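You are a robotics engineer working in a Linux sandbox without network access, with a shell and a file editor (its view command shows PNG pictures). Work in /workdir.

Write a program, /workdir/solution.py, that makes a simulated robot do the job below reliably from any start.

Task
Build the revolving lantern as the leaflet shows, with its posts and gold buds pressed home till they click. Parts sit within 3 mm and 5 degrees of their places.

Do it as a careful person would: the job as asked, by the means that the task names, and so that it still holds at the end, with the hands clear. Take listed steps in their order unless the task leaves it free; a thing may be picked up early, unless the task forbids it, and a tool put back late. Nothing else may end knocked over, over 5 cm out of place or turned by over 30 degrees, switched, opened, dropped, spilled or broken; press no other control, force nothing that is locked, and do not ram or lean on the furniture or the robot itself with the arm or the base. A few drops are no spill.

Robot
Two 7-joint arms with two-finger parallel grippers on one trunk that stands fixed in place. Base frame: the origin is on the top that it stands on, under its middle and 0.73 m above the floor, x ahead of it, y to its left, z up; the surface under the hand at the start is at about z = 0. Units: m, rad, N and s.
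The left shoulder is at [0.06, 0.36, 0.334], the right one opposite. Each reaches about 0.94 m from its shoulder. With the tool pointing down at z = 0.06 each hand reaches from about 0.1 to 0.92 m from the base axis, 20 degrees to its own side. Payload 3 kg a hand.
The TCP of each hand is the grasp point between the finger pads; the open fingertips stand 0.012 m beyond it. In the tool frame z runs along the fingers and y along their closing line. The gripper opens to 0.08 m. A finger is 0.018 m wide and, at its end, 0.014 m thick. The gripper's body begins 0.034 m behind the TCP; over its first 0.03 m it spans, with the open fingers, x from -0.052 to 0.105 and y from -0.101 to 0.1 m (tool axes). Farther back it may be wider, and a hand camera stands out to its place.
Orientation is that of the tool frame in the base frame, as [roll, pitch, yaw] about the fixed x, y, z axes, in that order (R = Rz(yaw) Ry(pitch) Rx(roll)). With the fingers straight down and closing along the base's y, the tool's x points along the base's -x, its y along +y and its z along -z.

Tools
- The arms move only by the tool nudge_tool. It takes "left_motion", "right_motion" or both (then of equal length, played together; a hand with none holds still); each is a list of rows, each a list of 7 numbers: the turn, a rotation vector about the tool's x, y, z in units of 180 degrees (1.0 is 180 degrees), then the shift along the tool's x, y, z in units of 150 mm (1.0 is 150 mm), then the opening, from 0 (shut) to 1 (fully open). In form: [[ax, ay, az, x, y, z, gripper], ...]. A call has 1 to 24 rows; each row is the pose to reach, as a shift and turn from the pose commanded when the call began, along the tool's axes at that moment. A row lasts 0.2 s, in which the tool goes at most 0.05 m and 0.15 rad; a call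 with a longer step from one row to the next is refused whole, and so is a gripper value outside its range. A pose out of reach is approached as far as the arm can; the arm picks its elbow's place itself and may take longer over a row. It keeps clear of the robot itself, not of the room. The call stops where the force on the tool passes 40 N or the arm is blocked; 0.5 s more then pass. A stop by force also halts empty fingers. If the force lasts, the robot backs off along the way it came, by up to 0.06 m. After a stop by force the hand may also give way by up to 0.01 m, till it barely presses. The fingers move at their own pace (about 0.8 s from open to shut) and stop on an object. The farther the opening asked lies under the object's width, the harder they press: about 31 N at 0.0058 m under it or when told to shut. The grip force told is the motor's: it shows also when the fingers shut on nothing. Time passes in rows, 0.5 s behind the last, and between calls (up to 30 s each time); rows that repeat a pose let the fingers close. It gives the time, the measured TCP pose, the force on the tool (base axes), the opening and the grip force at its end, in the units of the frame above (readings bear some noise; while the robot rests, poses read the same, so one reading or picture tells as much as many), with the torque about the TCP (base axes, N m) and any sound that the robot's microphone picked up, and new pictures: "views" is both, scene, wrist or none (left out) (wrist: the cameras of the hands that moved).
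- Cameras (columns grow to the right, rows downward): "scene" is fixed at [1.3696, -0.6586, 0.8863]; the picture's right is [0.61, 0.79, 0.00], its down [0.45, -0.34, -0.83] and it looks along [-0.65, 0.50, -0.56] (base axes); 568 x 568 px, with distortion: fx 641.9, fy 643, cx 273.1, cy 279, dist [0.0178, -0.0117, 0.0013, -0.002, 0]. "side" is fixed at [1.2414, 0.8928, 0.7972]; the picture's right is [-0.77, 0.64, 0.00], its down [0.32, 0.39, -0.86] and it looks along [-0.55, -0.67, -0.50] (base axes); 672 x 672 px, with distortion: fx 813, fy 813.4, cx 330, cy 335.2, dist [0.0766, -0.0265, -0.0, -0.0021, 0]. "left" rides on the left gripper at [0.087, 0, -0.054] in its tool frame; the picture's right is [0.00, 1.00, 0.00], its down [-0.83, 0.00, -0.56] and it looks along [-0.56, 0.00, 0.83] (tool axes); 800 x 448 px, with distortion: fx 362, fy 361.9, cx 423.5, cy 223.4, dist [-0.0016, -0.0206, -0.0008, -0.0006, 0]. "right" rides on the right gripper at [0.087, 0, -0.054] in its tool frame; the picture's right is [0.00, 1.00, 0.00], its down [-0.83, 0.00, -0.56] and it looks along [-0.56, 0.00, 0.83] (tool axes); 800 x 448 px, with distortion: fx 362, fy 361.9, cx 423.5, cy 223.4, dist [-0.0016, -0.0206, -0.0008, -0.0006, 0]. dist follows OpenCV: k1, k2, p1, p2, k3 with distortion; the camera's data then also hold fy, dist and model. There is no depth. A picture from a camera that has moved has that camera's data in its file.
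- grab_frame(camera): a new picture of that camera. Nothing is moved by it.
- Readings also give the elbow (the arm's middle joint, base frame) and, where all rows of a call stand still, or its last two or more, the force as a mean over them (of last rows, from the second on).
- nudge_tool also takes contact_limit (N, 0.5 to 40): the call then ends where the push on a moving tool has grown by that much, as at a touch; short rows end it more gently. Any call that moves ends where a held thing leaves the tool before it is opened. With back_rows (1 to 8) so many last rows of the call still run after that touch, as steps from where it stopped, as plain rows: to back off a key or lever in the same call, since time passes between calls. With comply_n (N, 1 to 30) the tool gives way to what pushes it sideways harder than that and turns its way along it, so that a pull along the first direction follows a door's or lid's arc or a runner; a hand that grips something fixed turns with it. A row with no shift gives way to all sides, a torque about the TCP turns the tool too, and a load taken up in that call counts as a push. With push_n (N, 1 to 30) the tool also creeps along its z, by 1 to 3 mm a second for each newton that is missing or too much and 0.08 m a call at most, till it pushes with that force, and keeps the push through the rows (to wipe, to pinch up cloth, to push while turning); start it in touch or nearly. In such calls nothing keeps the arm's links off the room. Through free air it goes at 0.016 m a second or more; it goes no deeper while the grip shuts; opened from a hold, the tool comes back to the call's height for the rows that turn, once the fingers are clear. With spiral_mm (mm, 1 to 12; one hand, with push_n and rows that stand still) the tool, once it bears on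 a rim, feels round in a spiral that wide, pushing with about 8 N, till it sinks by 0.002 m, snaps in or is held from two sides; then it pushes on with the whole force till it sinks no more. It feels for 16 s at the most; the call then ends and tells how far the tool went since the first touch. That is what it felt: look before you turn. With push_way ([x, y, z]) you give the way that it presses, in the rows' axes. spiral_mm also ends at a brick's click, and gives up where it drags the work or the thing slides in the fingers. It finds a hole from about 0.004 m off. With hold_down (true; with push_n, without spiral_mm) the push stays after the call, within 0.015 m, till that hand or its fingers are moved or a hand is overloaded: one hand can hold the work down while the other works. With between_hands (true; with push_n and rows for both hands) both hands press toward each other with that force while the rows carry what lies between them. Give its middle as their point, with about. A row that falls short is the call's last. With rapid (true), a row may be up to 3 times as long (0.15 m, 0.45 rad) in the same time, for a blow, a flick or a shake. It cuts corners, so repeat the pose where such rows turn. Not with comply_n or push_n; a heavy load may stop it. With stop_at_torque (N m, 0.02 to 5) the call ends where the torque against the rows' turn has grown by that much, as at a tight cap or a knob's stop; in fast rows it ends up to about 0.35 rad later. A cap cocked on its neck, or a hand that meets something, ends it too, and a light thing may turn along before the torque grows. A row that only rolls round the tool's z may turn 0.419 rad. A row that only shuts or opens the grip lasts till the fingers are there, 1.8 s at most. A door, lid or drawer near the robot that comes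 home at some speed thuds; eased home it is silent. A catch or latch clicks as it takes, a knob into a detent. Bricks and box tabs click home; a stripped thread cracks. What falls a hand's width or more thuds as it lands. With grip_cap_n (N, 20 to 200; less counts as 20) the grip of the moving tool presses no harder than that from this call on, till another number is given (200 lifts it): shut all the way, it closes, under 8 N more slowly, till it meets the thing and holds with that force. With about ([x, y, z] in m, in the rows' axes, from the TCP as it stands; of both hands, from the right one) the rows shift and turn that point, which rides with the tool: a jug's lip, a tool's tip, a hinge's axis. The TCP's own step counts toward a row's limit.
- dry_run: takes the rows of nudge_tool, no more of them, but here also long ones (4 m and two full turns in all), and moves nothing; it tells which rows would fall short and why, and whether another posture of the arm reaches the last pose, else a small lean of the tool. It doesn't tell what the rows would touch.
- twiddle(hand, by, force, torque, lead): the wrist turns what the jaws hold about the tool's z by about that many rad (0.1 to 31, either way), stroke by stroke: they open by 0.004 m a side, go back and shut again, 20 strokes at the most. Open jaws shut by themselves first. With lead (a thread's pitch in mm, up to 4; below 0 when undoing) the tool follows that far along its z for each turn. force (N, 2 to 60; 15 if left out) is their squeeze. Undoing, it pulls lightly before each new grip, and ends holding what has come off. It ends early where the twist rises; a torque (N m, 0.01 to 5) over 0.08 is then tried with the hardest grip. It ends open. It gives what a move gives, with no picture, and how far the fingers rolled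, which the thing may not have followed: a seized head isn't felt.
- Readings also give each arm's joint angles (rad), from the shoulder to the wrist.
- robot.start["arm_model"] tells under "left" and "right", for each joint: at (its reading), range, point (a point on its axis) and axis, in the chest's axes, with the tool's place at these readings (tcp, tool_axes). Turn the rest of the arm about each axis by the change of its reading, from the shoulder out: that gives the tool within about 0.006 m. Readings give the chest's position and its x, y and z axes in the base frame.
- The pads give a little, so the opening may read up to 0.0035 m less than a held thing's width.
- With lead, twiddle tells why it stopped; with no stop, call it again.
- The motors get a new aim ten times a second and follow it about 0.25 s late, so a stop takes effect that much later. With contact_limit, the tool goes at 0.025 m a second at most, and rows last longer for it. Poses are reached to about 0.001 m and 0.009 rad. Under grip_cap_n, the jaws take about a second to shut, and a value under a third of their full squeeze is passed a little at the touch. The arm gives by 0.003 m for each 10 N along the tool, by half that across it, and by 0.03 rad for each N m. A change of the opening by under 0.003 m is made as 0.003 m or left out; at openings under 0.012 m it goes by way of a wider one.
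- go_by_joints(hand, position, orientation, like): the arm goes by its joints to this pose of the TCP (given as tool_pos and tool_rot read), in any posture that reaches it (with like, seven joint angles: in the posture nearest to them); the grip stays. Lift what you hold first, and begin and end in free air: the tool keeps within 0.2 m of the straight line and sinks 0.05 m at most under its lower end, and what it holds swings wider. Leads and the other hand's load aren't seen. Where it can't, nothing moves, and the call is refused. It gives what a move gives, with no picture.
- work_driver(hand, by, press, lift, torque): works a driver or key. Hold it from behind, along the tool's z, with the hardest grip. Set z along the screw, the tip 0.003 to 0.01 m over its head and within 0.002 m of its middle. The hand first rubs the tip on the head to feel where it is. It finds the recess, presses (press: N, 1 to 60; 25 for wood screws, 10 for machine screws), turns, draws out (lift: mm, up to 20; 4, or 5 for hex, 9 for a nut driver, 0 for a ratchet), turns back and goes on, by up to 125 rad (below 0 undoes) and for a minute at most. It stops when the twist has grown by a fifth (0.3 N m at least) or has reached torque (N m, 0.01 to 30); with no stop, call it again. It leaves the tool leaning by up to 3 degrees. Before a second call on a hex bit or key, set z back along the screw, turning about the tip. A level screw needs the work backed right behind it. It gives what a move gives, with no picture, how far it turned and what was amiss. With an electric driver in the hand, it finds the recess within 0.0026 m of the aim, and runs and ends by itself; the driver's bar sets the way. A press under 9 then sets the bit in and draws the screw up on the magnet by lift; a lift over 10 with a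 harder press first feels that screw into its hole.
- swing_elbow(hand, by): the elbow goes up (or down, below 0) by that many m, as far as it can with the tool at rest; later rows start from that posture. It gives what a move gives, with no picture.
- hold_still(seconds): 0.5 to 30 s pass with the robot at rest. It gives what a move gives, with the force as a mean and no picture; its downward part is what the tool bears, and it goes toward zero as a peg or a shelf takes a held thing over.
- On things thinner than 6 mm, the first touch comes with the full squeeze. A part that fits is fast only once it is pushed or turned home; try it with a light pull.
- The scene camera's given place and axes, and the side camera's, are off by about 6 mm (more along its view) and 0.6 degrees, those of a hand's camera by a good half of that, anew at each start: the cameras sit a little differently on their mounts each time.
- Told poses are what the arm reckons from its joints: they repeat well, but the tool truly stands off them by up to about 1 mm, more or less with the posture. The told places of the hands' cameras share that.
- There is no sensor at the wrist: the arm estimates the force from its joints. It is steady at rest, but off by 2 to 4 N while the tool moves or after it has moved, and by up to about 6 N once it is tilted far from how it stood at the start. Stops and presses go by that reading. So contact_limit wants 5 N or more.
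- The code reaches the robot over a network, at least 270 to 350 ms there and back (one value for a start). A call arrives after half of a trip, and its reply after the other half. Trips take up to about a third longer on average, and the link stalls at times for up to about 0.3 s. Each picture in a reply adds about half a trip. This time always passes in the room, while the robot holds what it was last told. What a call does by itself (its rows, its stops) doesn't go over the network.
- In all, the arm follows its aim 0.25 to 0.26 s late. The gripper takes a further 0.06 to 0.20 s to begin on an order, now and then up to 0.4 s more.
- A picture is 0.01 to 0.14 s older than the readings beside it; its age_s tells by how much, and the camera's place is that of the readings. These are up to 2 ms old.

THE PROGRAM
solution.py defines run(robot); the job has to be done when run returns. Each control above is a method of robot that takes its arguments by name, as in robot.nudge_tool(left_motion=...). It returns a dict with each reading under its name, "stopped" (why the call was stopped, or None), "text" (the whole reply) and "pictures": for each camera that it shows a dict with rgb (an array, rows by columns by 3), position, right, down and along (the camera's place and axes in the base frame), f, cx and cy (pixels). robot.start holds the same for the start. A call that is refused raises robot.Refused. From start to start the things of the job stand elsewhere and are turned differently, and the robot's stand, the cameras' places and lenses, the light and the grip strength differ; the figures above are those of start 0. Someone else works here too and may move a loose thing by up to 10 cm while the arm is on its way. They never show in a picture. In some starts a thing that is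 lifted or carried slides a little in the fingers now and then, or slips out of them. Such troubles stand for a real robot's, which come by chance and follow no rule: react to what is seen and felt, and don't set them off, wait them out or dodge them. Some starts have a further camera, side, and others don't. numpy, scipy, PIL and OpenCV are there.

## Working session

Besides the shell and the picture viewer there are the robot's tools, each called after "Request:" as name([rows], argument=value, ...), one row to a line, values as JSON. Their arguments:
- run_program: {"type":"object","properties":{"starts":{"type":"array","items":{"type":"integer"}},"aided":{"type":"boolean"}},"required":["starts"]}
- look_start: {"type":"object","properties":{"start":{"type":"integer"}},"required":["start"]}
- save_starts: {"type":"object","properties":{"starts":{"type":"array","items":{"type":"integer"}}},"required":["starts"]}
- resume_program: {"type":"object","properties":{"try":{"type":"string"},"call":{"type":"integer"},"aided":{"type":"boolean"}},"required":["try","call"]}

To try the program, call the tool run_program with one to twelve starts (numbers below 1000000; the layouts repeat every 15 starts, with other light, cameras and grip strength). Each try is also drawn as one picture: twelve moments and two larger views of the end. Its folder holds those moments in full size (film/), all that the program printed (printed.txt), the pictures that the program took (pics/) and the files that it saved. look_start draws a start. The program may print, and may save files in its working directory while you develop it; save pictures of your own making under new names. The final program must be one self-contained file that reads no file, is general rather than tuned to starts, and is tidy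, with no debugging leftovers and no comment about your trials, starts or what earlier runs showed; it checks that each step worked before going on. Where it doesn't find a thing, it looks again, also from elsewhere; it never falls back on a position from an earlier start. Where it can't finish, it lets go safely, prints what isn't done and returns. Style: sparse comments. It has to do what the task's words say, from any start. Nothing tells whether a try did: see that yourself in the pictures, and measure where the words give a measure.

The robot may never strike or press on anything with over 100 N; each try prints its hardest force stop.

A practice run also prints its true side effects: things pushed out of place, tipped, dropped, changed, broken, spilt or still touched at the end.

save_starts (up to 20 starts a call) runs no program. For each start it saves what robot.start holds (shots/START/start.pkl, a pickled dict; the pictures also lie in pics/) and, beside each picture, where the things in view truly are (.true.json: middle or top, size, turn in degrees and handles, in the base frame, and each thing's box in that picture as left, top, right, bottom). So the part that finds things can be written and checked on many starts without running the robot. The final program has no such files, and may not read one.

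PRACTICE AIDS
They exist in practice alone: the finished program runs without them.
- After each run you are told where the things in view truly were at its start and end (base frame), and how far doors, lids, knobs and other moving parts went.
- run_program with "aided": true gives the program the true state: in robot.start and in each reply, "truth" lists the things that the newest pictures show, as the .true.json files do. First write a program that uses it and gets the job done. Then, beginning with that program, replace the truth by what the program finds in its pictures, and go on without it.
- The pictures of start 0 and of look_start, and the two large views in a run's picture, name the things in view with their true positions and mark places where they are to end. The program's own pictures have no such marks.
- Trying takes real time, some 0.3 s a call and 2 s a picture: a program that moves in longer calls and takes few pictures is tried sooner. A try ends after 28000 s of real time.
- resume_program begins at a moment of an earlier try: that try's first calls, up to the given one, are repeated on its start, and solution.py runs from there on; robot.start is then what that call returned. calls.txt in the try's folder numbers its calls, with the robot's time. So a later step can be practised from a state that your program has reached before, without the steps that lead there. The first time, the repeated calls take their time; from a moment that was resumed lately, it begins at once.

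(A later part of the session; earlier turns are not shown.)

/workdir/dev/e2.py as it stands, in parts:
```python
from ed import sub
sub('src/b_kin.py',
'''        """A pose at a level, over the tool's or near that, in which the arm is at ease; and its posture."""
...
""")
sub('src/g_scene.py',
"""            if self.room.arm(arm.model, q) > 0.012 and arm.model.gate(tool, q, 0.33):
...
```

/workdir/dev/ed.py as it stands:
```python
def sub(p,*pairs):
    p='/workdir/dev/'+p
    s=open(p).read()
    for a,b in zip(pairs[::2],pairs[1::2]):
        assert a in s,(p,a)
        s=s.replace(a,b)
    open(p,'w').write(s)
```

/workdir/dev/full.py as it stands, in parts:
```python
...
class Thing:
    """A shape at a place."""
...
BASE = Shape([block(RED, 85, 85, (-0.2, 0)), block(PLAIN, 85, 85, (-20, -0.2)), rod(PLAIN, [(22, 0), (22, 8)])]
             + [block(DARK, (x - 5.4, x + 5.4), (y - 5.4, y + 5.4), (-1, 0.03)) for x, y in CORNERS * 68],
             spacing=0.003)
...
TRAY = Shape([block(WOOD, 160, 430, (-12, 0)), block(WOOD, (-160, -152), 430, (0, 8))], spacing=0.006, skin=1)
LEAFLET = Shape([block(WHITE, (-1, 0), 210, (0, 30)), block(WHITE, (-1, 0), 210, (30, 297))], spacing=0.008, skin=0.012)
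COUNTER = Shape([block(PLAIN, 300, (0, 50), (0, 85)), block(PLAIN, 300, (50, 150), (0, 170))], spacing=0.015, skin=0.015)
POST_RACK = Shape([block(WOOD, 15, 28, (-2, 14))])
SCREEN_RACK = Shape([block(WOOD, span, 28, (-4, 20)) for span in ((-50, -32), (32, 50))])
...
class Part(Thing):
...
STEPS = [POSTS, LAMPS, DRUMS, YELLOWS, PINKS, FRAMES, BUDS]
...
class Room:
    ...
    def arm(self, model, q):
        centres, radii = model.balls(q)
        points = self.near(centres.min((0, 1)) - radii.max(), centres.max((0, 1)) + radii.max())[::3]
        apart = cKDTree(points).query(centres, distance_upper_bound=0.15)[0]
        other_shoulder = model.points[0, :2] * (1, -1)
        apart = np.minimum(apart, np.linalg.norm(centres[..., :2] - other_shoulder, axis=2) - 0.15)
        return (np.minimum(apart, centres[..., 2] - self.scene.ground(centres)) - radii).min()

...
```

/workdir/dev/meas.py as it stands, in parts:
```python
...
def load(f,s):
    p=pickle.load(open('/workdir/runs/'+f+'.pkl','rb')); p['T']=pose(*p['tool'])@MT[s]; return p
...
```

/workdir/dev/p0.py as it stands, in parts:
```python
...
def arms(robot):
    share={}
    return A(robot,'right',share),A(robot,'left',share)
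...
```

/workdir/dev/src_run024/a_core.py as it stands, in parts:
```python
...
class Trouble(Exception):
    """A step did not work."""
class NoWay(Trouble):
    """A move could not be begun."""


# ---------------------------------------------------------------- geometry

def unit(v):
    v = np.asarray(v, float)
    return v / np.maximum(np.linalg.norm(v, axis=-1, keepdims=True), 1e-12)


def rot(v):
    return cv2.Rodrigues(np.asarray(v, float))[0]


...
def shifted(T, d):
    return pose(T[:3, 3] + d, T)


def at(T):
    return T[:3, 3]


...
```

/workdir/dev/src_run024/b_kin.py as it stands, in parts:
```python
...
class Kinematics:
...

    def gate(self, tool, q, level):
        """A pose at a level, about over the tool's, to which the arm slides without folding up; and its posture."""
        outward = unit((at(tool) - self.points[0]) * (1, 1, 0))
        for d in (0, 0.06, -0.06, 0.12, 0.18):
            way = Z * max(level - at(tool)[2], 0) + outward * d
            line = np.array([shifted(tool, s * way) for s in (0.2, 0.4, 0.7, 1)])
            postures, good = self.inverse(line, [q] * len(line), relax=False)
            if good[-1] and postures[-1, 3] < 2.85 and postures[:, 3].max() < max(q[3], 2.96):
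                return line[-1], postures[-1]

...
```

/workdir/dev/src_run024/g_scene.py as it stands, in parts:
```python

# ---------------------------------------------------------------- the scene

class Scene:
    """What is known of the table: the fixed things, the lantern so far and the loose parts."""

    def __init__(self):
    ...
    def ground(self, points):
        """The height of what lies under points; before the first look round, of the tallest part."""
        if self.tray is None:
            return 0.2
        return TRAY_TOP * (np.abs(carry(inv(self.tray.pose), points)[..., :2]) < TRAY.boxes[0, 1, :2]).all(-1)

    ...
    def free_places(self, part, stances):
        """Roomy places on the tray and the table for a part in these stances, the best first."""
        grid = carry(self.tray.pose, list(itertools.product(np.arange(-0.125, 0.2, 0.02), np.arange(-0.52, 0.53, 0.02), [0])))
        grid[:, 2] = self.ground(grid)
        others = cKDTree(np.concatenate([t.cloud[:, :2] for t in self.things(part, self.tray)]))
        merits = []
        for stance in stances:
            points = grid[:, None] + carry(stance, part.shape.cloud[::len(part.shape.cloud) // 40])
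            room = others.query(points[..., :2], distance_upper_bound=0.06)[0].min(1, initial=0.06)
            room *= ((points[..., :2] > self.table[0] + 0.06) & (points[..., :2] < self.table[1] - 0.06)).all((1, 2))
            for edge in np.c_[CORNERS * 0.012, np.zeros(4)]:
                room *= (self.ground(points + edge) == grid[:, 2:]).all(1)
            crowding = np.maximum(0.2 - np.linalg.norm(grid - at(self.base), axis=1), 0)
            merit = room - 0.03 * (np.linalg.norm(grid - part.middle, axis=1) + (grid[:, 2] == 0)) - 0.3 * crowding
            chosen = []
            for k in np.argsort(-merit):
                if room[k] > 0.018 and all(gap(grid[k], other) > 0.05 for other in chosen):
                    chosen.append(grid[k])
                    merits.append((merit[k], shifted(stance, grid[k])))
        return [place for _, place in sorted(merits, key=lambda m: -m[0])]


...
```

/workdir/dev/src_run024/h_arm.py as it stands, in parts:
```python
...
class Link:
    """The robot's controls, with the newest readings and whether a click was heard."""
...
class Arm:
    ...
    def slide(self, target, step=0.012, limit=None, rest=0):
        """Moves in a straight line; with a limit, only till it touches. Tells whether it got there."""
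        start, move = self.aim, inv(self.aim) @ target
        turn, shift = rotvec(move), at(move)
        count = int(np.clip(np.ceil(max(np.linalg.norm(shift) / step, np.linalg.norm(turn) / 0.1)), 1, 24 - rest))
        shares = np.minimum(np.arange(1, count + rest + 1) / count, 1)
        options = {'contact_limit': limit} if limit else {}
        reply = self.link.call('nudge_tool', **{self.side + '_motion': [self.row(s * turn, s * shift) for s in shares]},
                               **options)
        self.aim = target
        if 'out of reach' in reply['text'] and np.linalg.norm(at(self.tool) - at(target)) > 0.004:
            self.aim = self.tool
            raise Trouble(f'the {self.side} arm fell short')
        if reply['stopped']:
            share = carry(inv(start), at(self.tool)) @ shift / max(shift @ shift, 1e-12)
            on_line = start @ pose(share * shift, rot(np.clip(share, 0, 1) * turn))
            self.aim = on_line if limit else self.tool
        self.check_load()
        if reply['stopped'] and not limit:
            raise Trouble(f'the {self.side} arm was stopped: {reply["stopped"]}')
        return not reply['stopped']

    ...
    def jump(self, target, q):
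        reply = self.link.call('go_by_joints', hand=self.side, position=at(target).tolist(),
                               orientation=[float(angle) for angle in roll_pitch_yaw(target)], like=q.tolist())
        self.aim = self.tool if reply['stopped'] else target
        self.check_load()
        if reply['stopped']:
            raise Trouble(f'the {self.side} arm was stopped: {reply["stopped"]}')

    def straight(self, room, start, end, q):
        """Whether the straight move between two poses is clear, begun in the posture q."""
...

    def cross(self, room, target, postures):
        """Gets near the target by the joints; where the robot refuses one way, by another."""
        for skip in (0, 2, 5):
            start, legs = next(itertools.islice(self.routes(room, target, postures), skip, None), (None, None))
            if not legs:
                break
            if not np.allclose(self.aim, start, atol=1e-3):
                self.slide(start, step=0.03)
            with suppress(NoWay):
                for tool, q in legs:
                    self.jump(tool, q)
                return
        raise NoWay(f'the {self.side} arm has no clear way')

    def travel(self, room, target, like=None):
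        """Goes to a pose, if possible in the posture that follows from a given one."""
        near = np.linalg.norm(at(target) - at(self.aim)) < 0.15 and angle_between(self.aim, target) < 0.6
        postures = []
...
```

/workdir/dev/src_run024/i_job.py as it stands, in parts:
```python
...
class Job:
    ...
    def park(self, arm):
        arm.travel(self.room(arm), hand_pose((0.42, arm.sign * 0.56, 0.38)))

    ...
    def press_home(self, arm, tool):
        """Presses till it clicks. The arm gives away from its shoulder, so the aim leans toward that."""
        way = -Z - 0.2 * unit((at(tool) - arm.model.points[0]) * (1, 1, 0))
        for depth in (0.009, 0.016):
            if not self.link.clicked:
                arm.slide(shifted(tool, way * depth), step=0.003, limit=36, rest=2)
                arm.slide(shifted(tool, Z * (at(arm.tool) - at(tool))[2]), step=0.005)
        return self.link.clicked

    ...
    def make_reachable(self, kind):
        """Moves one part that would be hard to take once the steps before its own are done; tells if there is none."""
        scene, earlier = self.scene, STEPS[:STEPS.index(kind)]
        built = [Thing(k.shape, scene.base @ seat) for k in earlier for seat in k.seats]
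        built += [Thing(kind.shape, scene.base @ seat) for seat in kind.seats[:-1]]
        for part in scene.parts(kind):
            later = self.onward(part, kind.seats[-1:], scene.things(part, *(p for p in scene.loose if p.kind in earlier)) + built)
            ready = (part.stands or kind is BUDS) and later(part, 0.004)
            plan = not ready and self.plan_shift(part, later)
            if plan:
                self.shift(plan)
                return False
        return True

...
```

```bash
cd /workdir/dev; echo $PYTHONPATH; timeout 560 python3 t50.py
```

```text
shoulder [0.06  0.36  0.334] [0.06  0.36  0.334]
[[ 1.     0.002 -0.001  0.352]
 [ 0.002 -1.    -0.     0.216]
 [-0.001  0.    -1.     0.086]
 [ 0.     0.     0.     1.   ]]
[[0.06  0.36  0.334]
 [0.06  0.36  0.334]
 [0.115 0.593 0.541]
 [0.196 0.58  0.533]
 [0.335 0.302 0.293]
 [0.335 0.302 0.293]
 [0.352 0.216 0.186]]
[[0.352 0.216 0.261 0.052 0.326 0.334]
 [0.352 0.216 0.301 0.055 0.326 0.327]
 [0.359 0.307 0.293 0.064 0.304 0.307]
 [0.255 0.277 0.304 0.068 0.212 0.214]
 [0.251 0.295 0.282 0.068 0.202 0.208]
 [0.248 0.346 0.341 0.068 0.189 0.189]
 [0.24  0.406 0.389 0.072 0.186 0.194]
 [0.237 0.466 0.437 0.075 0.206 0.231]
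 [0.224 0.525 0.485 0.075 0.232 0.277]
 [0.196 0.58  0.533 0.09  0.259 0.327]
 [0.082 0.453 0.417 0.105 0.096 0.126]
 [0.093 0.5   0.458 0.105 0.143 0.19 ]
 [0.104 0.546 0.499 0.105 0.191 0.253]
 [0.115 0.593 0.541 0.105 0.239 0.316]]
0.027 1.43 [ 0.822  0.512 -0.531  2.44  -2.339 -0.354 -0.421] [0.274 0.271 0.341 0.248 0.303]
0.027 1.72 [ 0.097  0.511  0.527  2.439  2.349 -0.352  1.329] [0.274 0.271 0.309 0.353 0.397]
0.086 3.74 [ 0.462 -0.018 -0.003  2.949  0.004  0.211 -2.685] [0.274 0.271 0.175 0.23  0.129]
0.15 3.81 [ 0.487 -0.291 -0.035  2.956 -0.02   0.478 -2.669] [0.274 0.271 0.176 0.204 0.16 ]
0.2 3.51 [ 0.512 -0.466 -0.064  2.925 -0.045  0.683 -2.65 ] [0.274 0.271 0.176 0.194 0.167]
0.091 0.236 023_start1082/look0500.pkl left [ 0.496 -0.12  -0.023  2.964 -1.047  0.138 -1.639] [0.328 0.165 0.116]
0.095 0.239 021_start1054/look0516.pkl left [ 0.494 -0.115 -0.021  2.955 -1.066  0.138 -1.621] [0.33  0.164 0.116]
0.095 0.238 024_start1099/look0564.pkl left [ 0.538 -0.119 -0.072  2.958 -1.108  0.14  -1.588] [0.328 0.165 0.116]
0.103 0.251 021_start1056/look0069.pkl left [ 0.627 -0.093 -0.01   2.92  -0.979  0.183 -1.571] [0.317 0.128 0.116]
0.106 0.253 023_start1086/look0072.pkl left [ 0.846 -0.094 -0.241  2.913 -1.047  0.199 -1.518] [0.317 0.129 0.116]
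0.109 0.231 023_start1085/look0479.pkl left [ 0.922 -0.511 -0.286  2.979 -0.621  0.522 -1.969] [0.326 0.146 0.206]
0.110 0.257 024_start1101/look0070.pkl left [ 0.831 -0.073 -0.232  2.901 -1.037  0.192 -1.534] [0.321 0.129 0.113]
0.114 0.261 023_start1078/look0457.pkl left [-0.195 -0.984  0.347  2.889  0.311  1.223  0.942] [0.325 0.314 0.31 ]
0.117 0.264 023_start1083/look0067.pkl right [-0.539 -0.014  0.12   2.878 -0.52   0.131  0.887] [ 0.412 -0.484  0.11 ]
0.134 0.284 024_start1100/look0148.pkl left [-1.339  0.855  1.445  2.817 -1.412  0.86  -1.768] [0.352 0.216 0.086]
0.137 0.267 024_start1098/look0056.pkl right [-1.286  0.084  1.012  2.869 -0.314  0.236 -1.496] [ 0.403 -0.426  0.084]
0.140 0.249 024_start1093/look0398.pkl left [ 0.503 -0.162 -0.7    2.925 -0.295  0.353  0.99 ] [0.392 0.398 0.117]
0.149 0.298 024_start1099/look0068.pkl right [-1.101  0.101  0.428  2.772 -0.567  0.113  0.667] [ 0.405 -0.579  0.104]
0.154 0.309 024_start1097/look0440.pkl left [ 0.117  0.222  0.312  2.74  -0.506 -0.058  0.119] [0.42  0.127 0.086]
0.154 0.264 021_start1053/look0050.pkl right [-0.141  0.035 -0.047  2.88   0.016  0.222 -1.731] [ 0.403 -0.426  0.085]
0.157 0.279 023_start1088/look0114.pkl left [-0.389  0.096  0.97   2.831 -0.297  0.271 -2.239] [0.346 0.14  0.087]
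0.160 0.268 021_start1050/look0135.pkl left [ 0.49   0.038 -0.124  2.868  0.009  0.232 -1.215] [0.39  0.235 0.086]
0.161 0.279 024_start1089/look0039.pkl left [ 0.597 -0.412 -0.208  2.834 -0.318  0.34  -1.714] [0.443 0.184 0.259]
0.161 0.280 022_start1074/look0039.pkl left [ 0.6   -0.408 -0.199  2.831 -0.314  0.333 -1.71 ] [0.443 0.179 0.26 ]
0.162 0.310 021_start1051/look0394.pkl left [-0.567  0.063  0.182  2.735 -0.857  0.175  1.333] [0.459 0.478 0.116]
0.163 0.271 023_start1084/look0072.pkl left [ 0.115 -0.66   0.377  2.857  0.592  0.646 -0.764] [0.399 0.186 0.292]
0.165 0.281 021_start1059/look0039.pkl left [ 0.581 -0.398 -0.192  2.826 -0.286  0.332 -1.744] [0.447 0.184 0.259]
0.165 0.296 024_start1098/look0455.pkl left [-0.026 -0.733  0.199  2.78   0.15   1.091  1.1  ] [0.373 0.303 0.31 ]
0.166 0.282 022_start1071/look0040.pkl left [ 0.593 -0.396 -0.195  2.822 -0.293  0.332 -1.728] [0.446 0.18  0.26 ]
0.170 0.274 024_start1096/look0387.pkl left [-1.07   0.026  0.981  2.847 -0.077  0.279 -1.585] [0.42  0.385 0.096]
0.170 0.276 021_start1058/look0091.pkl left [ 0.634  0.047  0.023  2.843 -0.01   0.253 -2.47 ] [0.345 0.14  0.087]
```

```bash
cd /workdir; for d in runs/024_start* runs/023_start*; do s=${d##*start}; echo "== $s layout $((s%15))"; grep -E "^ *[0-9]+ +[0-9.]+ +[0-9.]+ shift" $d/log.txt | cut -c19-150; done
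```

```text
== 1089 layout 9
shift bud left cost 11.6 pick([589.8 106.6  27.1] y10 l0) place([572.4 402.8  27.1] y-130 l0)
shift bud right cost 14.3 pick([662.  -69.6  16.9] y-10 l15) place([ 510.8 -386.2   16.9] y-88 l15)
== 1090 layout 10
shift bud left cost 11.4 pick([506.1 191.3  27. ] y160 l0) place([582.6 276.1  27. ] y2 l0)
shift bud left cost 11.5 pick([671.1 133.7  13.1] y-170 l0) place([568.6 358.8  25.1] y77 l0)
shift bud left cost 7.3 pick([570.  355.8  28.4] y180 l18) place([474.9 126.4 204. ] y90 l90)
shift bud left cost 7.8 pick([464.4 312.3  26.6] y-61 l0) place([476.2 124.5 203.7] y-90 l90)
== 1091 layout 11
shift bud left cost 14.1 pick([656.5 382.2  14.9] y-180 l0) place([607.7 399.1  26.9] y-25 l0)
shift bud left cost 10.7 pick([606.1  15.3  29.1] y-43 l0) place([552.1 253.7  29.1] y-45 l0)
shift bud left cost 8.6 pick([609.9 395.8  29.1] y-45 l0) place([475.2 126.6 203.2] y-90 l90)
== 1093 layout 13
shift bud left cost 15.1 pick([610.4 -47.9  29.5] y-160 l15) place([409.5 433.2  29.5] y-67 l15)
shift bud left cost 17.7 pick([293.1 307.8  18.4] y-10 l30) place([468.  419.   30.4] y4 l30)
shift bud left cost 10.7 pick([617.8 208.3  29.6] y-180 l0) place([547.6 252.8  29.6] y-156 l0)
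shift bud left cost 8.9 pick([408.5 440.4  26.6] y1 l0) place([477.1 124.5 203. ] y-90 l90)
== 1094 layout 14
shift bud left cost 7.1 pick([658.7  29.7  15. ] y-180 l0) place([550.2 155.   27. ] y-150 l0)
shift bud left cost 14.6 pick([649.2 180.1  17.1] y177 l0) place([610.2 193.5  29.1] y-90 l0)
shift bud left cost 12.7 pick([621.4 110.3  32.5] y-70 l0) place([606.2 354.8  32.5] y-19 l0)
shift bud left cost 8.1 pick([610.3 353.3  30.1] y-90 l5) place([474.3  27.  204.1] y90 l90)
shift bud left cost 8.1 pick([610.4 192.9  29.1] y-90 l0) place([474.   27.8 202.9] y90 l90)
== 1095 layout 0
shift bud left cost 11.2 pick([471.8  82.   26.4] y-90 l0) place([429.9 194.9  26.4] y180 l0)
shift bud left cost 10.8 pick([422.7 110.8  26.6] y-163 l0) place([371.  134.   26.6] y-45 l0)
shift bud left cost 14.8 pick([652.6 220.5  15. ] y0 l0) place([607.6 176.3  27. ] y-162 l0)
shift bud left cost 8.7 pick([609.7 176.3  29.1] y-45 l0) place([474.3  26.7 202.7] y-90 l90)
== 1096 layout 1
shift bud left cost 11.3 pick([597.1 107.6  26.5] y-180 l0) place([595.  394.7  26.5] y-167 l0)
shift bud left cost 19.1 pick([329.6 273.8  32.5] y0 l15) place([590.8 399.6  32.5] y-64 l15)
shift bud left cost 12.6 pick([614.2  67.3  28.5] y174 l17) place([550.9 235.1  28.5] y-135 l17)
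shift bud left cost 13.0 pick([551.1 234.6  28.5] y-135 l17) place([551.  355.1  28.5] y-135 l17)
== 1097 layout 2
shift bud left cost 10.4 pick([459.8  77.9  26.6] y-85 l0) place([591.3 213.4  26.6] y-90 l0)
shift bud left cost 15.2 pick([538.5  89.2  30.1] y0 l15) place([589.4 326.5  30.1] y-74 l15)
shift bud right cost 11.3 pick([ 632.3 -111.8   26.6] y78 l0) place([512.3 113.9  26.6] y-45 l0)
shift bud left cost 11.9 pick([347.4 -33.9  29.2] y-180 l15) place([429.8 113.7  29.2] y-135 l15)
shift bud left cost 7.2 pick([428.5 112.5  28.9] y-45 l15) place([475.2  26.6 204.2] y90 l75)
shift bud left cost 7.5 pick([510.7 115.2  28.9] y-45 l15) place([474.8  26.8 204.6] y90 l75)
== 1098 layout 3
shift lamp right cost 13.2 pick([ 403.5 -426.4   24.1] y87 l0) place([ 502.6 -415.1   23.9] y45 l15)
shift lamp right cost 6.9 pick([ 473.7 -441.7   21.6] y45 l6) place([477.9 113.   91.9] y-30 l84)
shift bud left cost 11.4 pick([596.2 104.3  29.4] y170 l0) place([591.  434.6  29.4] y-44 l0)
shift bud left cost 9.9 pick([550.5 222.6  26.6] y-154 l0) place([550.7 376.3  26.6] y-90 l0)
shift post right cost 16.2 pick([ 598.6 -139.5   26.7] y90 l1) place([ 426.3 -425.1   17.1] y0 l0)
shift post right cost 7.0 pick([ 516. -425.   16.] y-180 l20) place([ 610.5 -272.7  124.7] y-90 l70)
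shift bud left cost 7.8 pick([592.9 264.5  26.6] y-140 l0) place([479.3 125.6 202.9] y-91 l90)
== 1099 layout 4
shift lamp right cost 10.4 pick([ 505.2 -571.6   16.3] y-102 l10) place([ 472.  -547.8   16.3] y135 l10)
shift lamp right cost 6.3 pick([ 466.1 -542.1   14.8] y-45 l10) place([414.7 -42.2 100. ] y90 l90)
shift bud left cost 14.4 pick([475.5  69.1  32.4] y-120 l0) place([588.4 312.7  32.4] y-48 l0)
shift bud left cost 13.5 pick([649.8 -86.7  15. ] y0 l0) place([588.3 315.8  27. ] y-132 l0)
shift bud left cost 15.1 pick([477.   69.3  32.4] y60 l0) place([593.6 316.   32.4] y-48 l0)
shift bud left cost 14.4 pick([481.1  74.4  28.1] y-110 l15) place([593.8 314.1  28.1] y-176 l15)
shift bud left cost 12.2 pick([ 692.3 -111.8   14.6] y-91 l0) place([352.2  94.7  26.6] y-180 l0)
shift bud left cost 6.7 pick([420.8 142.9  28.9] y-145 l15) place([475.8  26.  204.3] y90 l75)
shift bud left cost 7.4 pick([350.7  94.5  28.9] y180 l15) place([475.9  26.2 205.4] y-91 l75)
== 1100 layout 5
shift bud left cost 13.6 pick([661.5 195.1  15.9] y170 l15) place([585.8 360.4  27.9] y-49 l15)
shift bud left cost 13.6 pick([356.5  96.3  26.6] y177 l0) place([352.2 215.3  26.6] y-180 l0)
shift bud right cost 12.3 pick([357.4 215.2  27. ] y-180 l0) place([358.  215.3  27. ] y180 l0)
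shift bud left cost 14.7 pick([351.6 215.2  26.6] y-180 l0) place([352.2 215.3  26.6] y-180 l0)
shift bud left cost 12.5 pick([351.6 215.2  26.6] y0 l0) place([551.  413.5  26.6] y-90 l0)
shift bud left cost 15.4 pick([351.6 215.2  26.6] y0 l0) place([551.  413.5  26.6] y-90 l0)
shift bud right cost 13.9 pick([360.4 215.2  30. ] y0 l0) place([410.3 -74.6  30. ] y90 l0)
shift bud right cost 15.5 pick([360.4 215.2  30. ] y0 l0) place([418.  227.9  30. ] y-45 l0)
== 1101 layout 6
shift bud left cost 12.6 pick([520.  234.4  32.1] y170 l0) place([574.4 384.3  32.1] y-138 l0)
shift bud left cost 13.2 pick([344.5 197.8  27.1] y-180 l15) place([581.3 485.2  27.1] y-3 l15)
shift bud left cost 13.8 pick([595.  292.9  27.7] y20 l15) place([613.1 425.8  27.7] y-20 l15)
shift bud left cost 8.4 pick([611.1 426.7  29.1] y-90 l0) place([474.5 176.7 203.1] y-90 l90)
== 1077 layout 12
shift bud left cost 10.9 pick([683.1 157.7  14.6] y79 l0) place([529.9 293.3  26.6] y-135 l0)
shift bud left cost 12.2 pick([612.8  -1.4  30. ] y-120 l0) place([571.2 330.   30. ] y72 l0)
== 1078 layout 13
shift bud left cost 13.2 pick([611.  -48.4  29.6] y-160 l15) place([372.4 392.5  29.6] y-23 l15)
shift bud left cost 15.7 pick([294.2 306.9  18.6] y-10 l30) place([427.9 456.2  30.6] y51 l30)
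shift bud left cost 11.0 pick([617.9 207.9  27. ] y-180 l0) place([548.1 251.8  27. ] y-154 l0)
== 1079 layout 14
shift bud left cost 7.2 pick([659.7  30.2  15. ] y-180 l0) place([551.3 155.2  27. ] y-150 l0)
shift bud left cost 11.7 pick([624.1 107.1  29.1] y-140 l0) place([590.2 214.1  29.1] y-135 l0)
shift bud left cost 16.0 pick([649.9 180.8  16.7] y175 l0) place([610.3 194.1  29.1] y-135 l0)
shift bud left cost 13.4 pick([559.  100.5  29.1] y41 l0) place([611.2 353.7  29.1] y-90 l0)
shift bud left cost 8.2 pick([611.7 352.8  29.1] y-90 l0) place([476.2  27.2 204.2] y90 l90)
shift bud left cost 8.2 pick([610.6 193.8  29.1] y-135 l0) place([475.5  27.7 202.6] y90 l90)
== 1080 layout 0
shift bud left cost 10.7 pick([472.6  82.5  26.4] y-90 l0) place([431.  195.   26.4] y-90 l0)
shift bud left cost 9.2 pick([423.7 110.8  26.6] y-163 l0) place([389.9 133.6  26.6] y-135 l0)
shift bud left cost 14.8 pick([653.1 221.   15. ] y0 l0) place([608.6 176.4  27. ] y-164 l0)
shift bud left cost 13.4 pick([556.6  64.7  28. ] y-80 l15) place([433.8 216.2  28. ] y-168 l15)
shift bud left cost 6.7 pick([389.9 135.   28.9] y-135 l15) place([475.1  26.5 205.4] y90 l75)
shift bud left cost 8.8 pick([610.1 176.6  29.1] y-45 l0) place([475.   27.7 203.6] y-90 l90)
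== 1081 layout 1
shift bud left cost 17.0 pick([329.1 274.3  32.6] y0 l15) place([594.9 392.3  32.6] y160 l15)
shift bud left cost 14.0 pick([597.9 107.4  27.1] y-170 l0) place([588.7 458.8  27.1] y-23 l0)
== 1082 layout 2
shift bud left cost 10.4 pick([459.7  78.   26.6] y-85 l0) place([591.  213.6  26.6] y-90 l0)
shift bud left cost 15.5 pick([538.8  89.5  28.4] y0 l15) place([589.1 326.2  28.4] y-73 l15)
shift bud left cost 11.5 pick([ 631.6 -111.5   26.6] y-102 l0) place([352.5  95.1  26.6] y-180 l0)
shift bud left cost 13.1 pick([346.  -33.7  28.8] y-180 l15) place([508.4 112.7  28.8] y-137 l15)
shift bud left cost 6.8 pick([514.7 116.6  28.9] y-53 l15) place([475.7  28.  205.4] y90 l75)
shift bud left cost 7.2 pick([351.1  94.7  28.9] y180 l15) place([475.   28.3 205. ] y-90 l75)
== 1083 layout 3
shift lamp right cost 11.1 pick([ 401.7 -465.4   21.6] y-93 l0) place([ 473.5 -446.8   21.6] y135 l0)
shift lamp right cost 6.2 pick([ 472.8 -446.3   21.6] y-45 l10) place([478.  113.8  92.2] y-30 l80)
shift bud left cost 11.2 pick([596.4 105.3  26.4] y170 l0) place([590.7 435.9  26.4] y-45 l0)
shift bud left cost 10.1 pick([550.4 223.6  26.6] y-154 l0) place([551.5 377.1  26.6] y-135 l0)
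== 1084 layout 4
shift lamp right cost 12.4 pick([ 509.8 -557.7   18.8] y-102 l10) place([382.  103.2  30.8] y135 l10)
shift lamp left cost 7.9 pick([370.9 114.2  28.1] y-45 l20) place([414.9 -40.3  92.1] y90 l80)
shift bud left cost 14.8 pick([474.5  70.   29.9] y-120 l0) place([586.9 314.   29.9] y-48 l0)
shift bud left cost 16.6 pick([474.5  65.6  28.2] y-100 l15) place([589.2 319.2  28.2] y152 l15)
shift bud left cost 15.7 pick([648.5 -84.5  15. ] y-180 l0) place([609.1 318.5  27. ] y6 l0)
shift bud left cost 15.5 pick([475.8  69.5  32.4] y60 l0) place([551.2 293.   32.4] y-138 l0)
shift bud left cost 14.3 pick([474.5  74.5  32.6] y60 l0) place([553.1 294.1  32.6] y-74 l0)
shift bud left cost 6.7 pick([420.  143.6  28.9] y-146 l15) place([475.2  26.1 205.5] y90 l75)
shift bud left cost 8.6 pick([610.5 317.5  29.1] y-45 l0) place([474.8  27.9 203.6] y-90 l90)
== 1085 layout 5
shift bud left cost 13.6 pick([661.  196.2  15.9] y170 l15) place([585.  361.6  27.9] y-49 l15)
shift bud left cost 11.3 pick([356.7  97.   29.1] y177 l0) place([351.7 215.9  29.1] y-180 l0)
shift bud left cost 7.6 pick([350.  216.   28.9] y180 l15) place([474.6 126.2 205. ] y-90 l75)
shift bud left cost 9.8 pick([350.4 215.9  28.9] y179 l15) place([474.6 126.2 205. ] y-90 l75)
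shift bud left cost 12.0 pick([672.8 323.2  15. ] y-160 l0) place([590.  320.3  27. ] y-112 l0)
shift bud left cost 7.4 pick([350.3 215.9  28.9] y-180 l15) place([475.4 126.4 204.7] y-90 l75)
shift bud left cost 9.8 pick([350.5 216.1  28.9] y179 l15) place([475.4 126.4 204.7] y-90 l75)
shift bud left cost 13.2 pick([356.4 216.4  27. ] y-20 l0) place([390.5 249.9  27. ] y-109 l0)
== 1086 layout 6
shift bud left cost 12.8 pick([518.4 235.4  29.6] y150 l15) place([571.9 386.6  29.6] y-113 l15)
shift bud left cost 12.3 pick([339.9 198.1  29.2] y-180 l15) place([583.9 465.3  29.2] y-3 l15)
shift bud left cost 12.2 pick([598.  294.5  29.7] y20 l15) place([625.6 609.9  17.7] y115 l15)
== 1087 layout 7
shift bud left cost 11.5 pick([596.   51.   27.1] y-170 l0) place([593.3 232.1  27.1] y-26 l0)
shift bud left cost 7.3 pick([690.4 216.3  17.1] y28 l0) place([473.9  26.7 202.9] y90 l90)
shift bud left cost 7.8 pick([601.6 148.8  26.6] y-178 l0) place([474.2  24.2 203. ] y-90 l90)
== 1088 layout 8
shift bud left cost 10.6 pick([497.6 119.4  26.6] y150 l0) place([531.3 156.4  26.6] y45 l0)
shift bud left cost 9.3 pick([444.  129.6  26.6] y176 l0) place([431.3 154.3  26.6] y-45 l0)
shift bud left cost 12.8 pick([659.2  11.3  15. ] y-180 l0) place([588.7 317.6  27. ] y-101 l0)
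shift bud left cost 11.0 pick([345.  139.2  27.1] y-180 l0) place([473.4 198.2  27.1] y-110 l0)
shift bud left cost 7.4 pick([590.8 315.5  28.3] y-180 l20) place([475.   29.8 204. ] y90 l90)
```

```bash
cd /workdir/dev; cat > /tmp/e1.py <<'EOF'
from ed import sub
sub('src/a_core.py', '''    """A move could not be begun."""
''', '''    """A move could not be begun."""


class FellShort(Trouble):
    """A move ended at the arm's limits."""
''')
sub('src/h_arm.py', "raise Trouble(f'the {self.side} arm fell short')", "raise FellShort(f'the {self.side} arm fell short')",
'''    def cross(self, room, target, postures):
        """Gets near the target by the joints; where the robot refuses one way, by another."""
        for skip in (0, 2, 5):
''', '''    def unfold(self, room):
        """Moves the hand away from the shoulder, for when the robot's own body bars the way up."""
        for turn, rise in itertools.product((0, 0.6, -0.6, 1.2, -1.2), (0.1, 0.05, 0.01)):
            end = shifted(self.aim, rot(Z * turn) @ self.model.outward(self.aim) * 0.07 + Z * rise)
            if self.straight(room, self.aim, end, self.joints):
                with suppress(FellShort):
                    self.slide(end)
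                    return

    def cross(self, room, target, postures):
        """Gets near the target by the joints; where the robot refuses one way, by another."""
        for skip in (0, 0, 2, 5):
''', '''            if not np.allclose(self.aim, start, atol=1e-3):
                self.slide(start, step=0.03)
            with suppress(NoWay):
                for tool, q in legs:
                    self.jump(tool, q)
                return
''', '''            try:
                if not np.allclose(self.aim, start, atol=1e-3):
                    self.slide(start, step=0.03)
                for tool, q in legs:
                    self.jump(tool, q)
                return
            except FellShort:
                self.unfold(room)
            except NoWay:
                continue
''')
sub('src/b_kin.py', '''    def gate(self, tool, q, level):''', '''    def outward(self, tool):
        return unit((at(tool) - self.points[0]) * (1, 1, 0))

    def gate(self, tool, q, level):''', '''        outward = unit((at(tool) - self.points[0]) * (1, 1, 0))
        for d in''', '''        for d in''', "+ outward * d", "+ self.outward(tool) * d")
sub('src/i_job.py', "way = -Z - 0.2 * unit((at(tool) - arm.model.points[0]) * (1, 1, 0))", "way = -Z - 0.2 * arm.model.outward(tool)")
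EOF
cp /tmp/e1.py e1.py; python3 e1.py; rm e1.py; cd ..; cat > dev/h_unfold.py <<'EOF'


def run(robot):
    import pickle
    np.set_printoptions(precision=3, suppress=True, linewidth=200)
    r = robot.nudge_tool(left_motion=[[0]*6+[.43]], right_motion=[[0]*6+[.4]], views='wrist')
    robot.start['pictures'] = r['pictures']
    job = Job(robot)
    SH=[TRAY, LEAFLET, COUNTER, POST_RACK, SCREEN_RACK, BASE] + [k.shape for k in STEPS]
    d = pickle.load(open('/workdir/runs/024_start1100/look0097.pkl','rb'))
    sc=job.scene; sc.table=d['table']
    sc.fixed=[Thing(SH[k],p) for k,p in d['fixed']]; sc.lantern=[Thing(SH[k],p) for k,p in d['lantern']]
    sc.loose=[Part(STEPS[k-6],p) for k,p in d['loose']]; sc.tray=sc.fixed[0]
    call = Link.call
    def c(self, control, **k):
        r = call(self, control, **k); print(control, r['left_tool_pos'], r['left_joint angles'], r['stopped'], 'out of reach' in r['text']); return r
    Link.call = c
    job.arms[0].opening = 0.0346
    job.park(job.arms[0])
EOF
dev/build.sh dev/h_unfold.py; cat dev/build.sh
```

```text
#!/bin/sh
cd /workdir && cat dev/src/*.py > dev/full.py && cat dev/full.py "$@" > solution.py
```

Request:
resume_program(try="runs/024_start1100", call=83)

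```text
start 1100: the program ran to its end; ended at 230 s after 8 calls; force stops 0; side effects: none; picture: runs/026_start1100/film.png
truly, at the start (base frame, m): pivot lamp middle [0.552, -0.108, 0.068], turned -10.0 degrees; fish drum middle [0.564, 0.216, 0.065], turned 165.0 degrees; yellow screen middle [0.41, -0.317, 0.086], turned -180.0 degrees; yellow screen middle [0.41, -0.207, 0.086], turned -180.0 degrees; pink screen middle [0.41, -0.262, 0.086], turned -180.0 degrees; pink screen middle [0.41, -0.152, 0.086], turned -180.0 degrees; lantern top frame middle [0.42, 0.385, 0.029], turned 90.0 degrees; lantern post middle [0.55, -0.32, 0.102], turned 90.0 degrees; lantern post middle [0.55, -0.265, 0.102], turned 90.0 degrees; lantern post middle [0.55, -0.21, 0.102], turned 90.0 degrees; lantern post middle [0.55, -0.155, 0.102], turned 90.0 degrees; gold bud middle [0.671, 0.32, 0.011], turned 40.0 degrees; gold bud middle [0.654, 0.196, 0.011], turned -7.0 degrees; gold bud middle [0.356, 0.097, 0.023], turned -94.0 degrees; gold bud middle [0.588, 0.465, 0.023], turned -66.0 degrees; lantern base middle [0.475, 0.055, 0.03], turned 90.0 degrees
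truly, at the end (base frame, m): pivot lamp middle [0.552, -0.108, 0.068], turned -10.0 degrees; fish drum middle [0.564, 0.216, 0.065], turned 165.0 degrees; yellow screen middle [0.41, -0.317, 0.086], turned 180.0 degrees; yellow screen middle [0.41, -0.207, 0.086], turned 180.0 degrees; pink screen middle [0.41, -0.262, 0.086], turned 180.0 degrees; pink screen middle [0.41, -0.152, 0.086], turned 180.0 degrees; lantern top frame middle [0.42, 0.385, 0.029], turned 90.0 degrees; lantern post middle [0.55, -0.32, 0.102], turned 90.0 degrees; lantern post middle [0.55, -0.265, 0.102], turned 90.0 degrees; lantern post middle [0.55, -0.21, 0.102], turned 90.0 degrees; lantern post middle [0.55, -0.155, 0.102], turned 90.0 degrees; gold bud middle [0.671, 0.32, 0.011], turned 40.0 degrees; gold bud middle [0.591, 0.354, 0.023], turned 132.0 degrees; gold bud middle [0.35, 0.215, 0.023], turned -90.0 degrees; gold bud middle [0.588, 0.465, 0.023], turned -66.0 degrees; lime middle [0.42, -0.63, 0.111], turned 100.0 degrees
nudge_tool [0.3521, 0.2154, 0.0863] [-1.339, 0.857, 1.445, 2.817, -1.412, 0.862, -1.768] None True
nudge_tool [0.4141, 0.1828, 0.1861] [-1.346, 0.906, 1.744, 2.632, -1.073, 1.079, -1.923] None False
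nudge_tool [0.4141, 0.1837, 0.4115] [-1.428, 0.983, 2.255, 2.32, -0.7, 1.576, -2.03] None False
go_by_joints [0.4215, 0.2554, 0.2037] [-1.155, 0.475, 1.515, 2.328, -0.442, 1.452, -1.545] None False
go_by_joints [0.4425, 0.4282, 0.2239] [-0.894, 0.007, 0.819, 2.332, -0.216, 1.361, -1.033] None False
go_by_joints [0.4195, 0.5602, 0.4114] [-0.52, -0.466, 0.01, 2.337, 0.007, 1.267, -0.51] None False
nudge_tool [0.4193, 0.5603, 0.3795] [-0.518, -0.45, 0.009, 2.407, 0.003, 1.185, -0.51] None False
```

```bash
cd /workdir/dev; cat > e1.py <<'EOF'
from ed import sub
sub('src/h_arm.py', "for skip in (0, 0, 2, 5):", "for skip in (0, 2, 5):")
sub('src/g_scene.py', '''# ---------------------------------------------------------------- the scene
''', '''# ---------------------------------------------------------------- the scene

SHOULDERS = cKDTree([(0.06, 0.36), (0.06, -0.36)])

''', '''        grid[:, 2] = self.ground(grid)
''', '''        grid = grid[SHOULDERS.query(grid[:, :2])[0] > 0.37]  # any nearer, an arm would have to fold up
        grid[:, 2] = self.ground(grid)
''')
sub('src/i_job.py', "and later(part, 0.004)", "and later(part, 0.003)")
EOF
python3 e1.py; rm e1.py; cd ..; dev/build.sh; cd dev; (timeout 570 python3 t17.py 5 13 1 2 8 > /tmp/a.txt 2>&1 &  timeout 570 python3 t17.py 0 6 3 4 14 > /tmp/b.txt 2>&1; wait); grep -v "  ins " /tmp/a.txt /tmp/b.txt | cut -c12-
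```

```text
== layout 5
  shift bud l 11.2 pick([357  97] y177 l0) place(y45 l0 z27) [580. 345.  23.]
  shift bud l 13.2 pick([661 195] y170 l15) place(y44 l15 z28) [561. 405.  23.]
  shift bud l 9.2 pick([669 321] y-44 l0) place(y-90 l90 z203) [475. 121. 190.]
  t 53.3
== layout 13
  shift bud l 18.3 pick([293 306] y-10 l30) place(y-128 l30 z31) [430. 440.  23.]
  shift bud l 12.5 pick([613 -42] y-90 l0) place(y-88 l0 z30) [410. -70.  23.]
  shift bud l 10.9 pick([617 208] y-180 l0) place(y-158 l0 z29) [561. 244.  23.]
  t 85.3
== layout 1
  shift bud l 10.7 pick([597 108] y0 l0) place(y14 l0 z26) [591. 380.  23.]
  shift bud l 21.1 pick([329 274] y0 l15) place(y-18 l15 z32) [601. 466.  23.]
  t 46.1
== layout 2
  shift bud l 9.7 pick([459  78] y-85 l0) place(y-45 l0 z27) [601. 204.  23.]
  shift bud l 14.9 pick([538  89] y0 l15) place(y-74 l15 z28) [605. 315.  23.]
  shift bud l 11.8 pick([345 -34] y-180 l15) place(y178 l15 z29) [470. 100.  23.]
  shift bud l 11.0 pick([ 631 -112] y-103 l0) place(y-90 l0 z27) [550. 370.  23.]
  shift bud l 6.7 pick([470 115] y-90 l15) place(y90 l75 z205) [475.  21. 190.]
  t 94.8
== layout 8
  shift bud l 9.7 pick([497 118] y150 l0) place(y45 l0 z27) [541. 165.  23.]
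  shift bud l 9.8 pick([444 128] y176 l0) place(y-90 l0 z27) [430. 139.  23.]
  shift bud l 12.2 pick([345 138] y-180 l0) place(y-19 l0 z27) [601. 325.  23.]
  shift bud l 12.7 pick([659  10] y-180 l0) place(y-101 l0 z26) [457. 194.  28.]
  shift bud l 7.0 pick([592 315] y45 l0) place(y90 l90 z203) [475.  20. 190.]
  t 77.1
== layout 0
  shift bud l 11.1 pick([473  82] y-90 l0) place(y-89 l0 z26) [416. 195.  23.]
  shift bud l 9.8 pick([424 111] y-164 l0) place(y90 l0 z27) [571. 210.  23.]
  shift bud l 12.4 pick([651 221] y0 l0) place(y-30 l0 z27) [411. 100.  23.]
  shift bud l 7.3 pick([508 153] y165 l0) place(y90 l90 z203) [476.  21. 190.]
  t 73.0
== layout 6
  shift bud l 12.6 pick([519 236] y150 l15) place(y-113 l15 z30) [581. 375.  23.]
  shift bud l 13.0 pick([344 198] y-180 l15) place(y-48 l15 z28) [580. 476.  23.]
  shift bud l 12.3 pick([598 295] y20 l15) place(y-155 l15 z18) [641. 595.  11.]
  t 70.4
== layout 3
  shift lamp r 12.4 pick([ 404 -426] y88 l0) place(y45 l15 z24) [ 510. -405.   18.]
  shift lamp r 7.0 pick([ 468 -447] y45 l0) place(y-30 l90 z99) [475. 116.  39.]
  shift bud l 11.3 pick([600 104] y-30 l0) place(y-154 l0 z27) [601. 425.  23.]
  shift bud l 10.0 pick([550 223] y-154 l0) place(y-90 l0 z27) [550. 391.  23.]
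  shift bud l 7.8 pick([593 266] y-139 l0) place(y-90 l90 z203) [475. 122. 189.]
  t 71.0
== layout 4
  shift lamp r 10.4 pick([ 505 -573] y-102 l10) place(y135 l10 z16) [ 509. -585.   22.]
  shift lamp r 6.0 pick([ 467 -542] y-45 l10) place(y90 l90 z99) [415. -45.  39.]
  shift bud l 13.5 pick([477  73] y-110 l15) place(y-38 l15 z28) [577. 314.  23.]
  shift bud l 15.0 pick([650 -87] y0 l0) place(y2 l0 z26) [562. 264.  25.]
  shift bud l 6.7 pick([421 143] y-147 l15) place(y90 l75 z204) [475.  20. 189.]
  shift bud l 6.9 pick([552 274] y-45 l8) place(y90 l90 z203) [475.  20. 189.]
  t 81.5
== layout 14
  shift bud l 7.2 pick([659  30] y-180 l0) place(y-150 l0 z27) [551. 155.  12.]
  shift bud l 9.3 pick([650 180] y177 l0) place(y90 l90 z203) [475.  21. 189.]
  t 36.8
```

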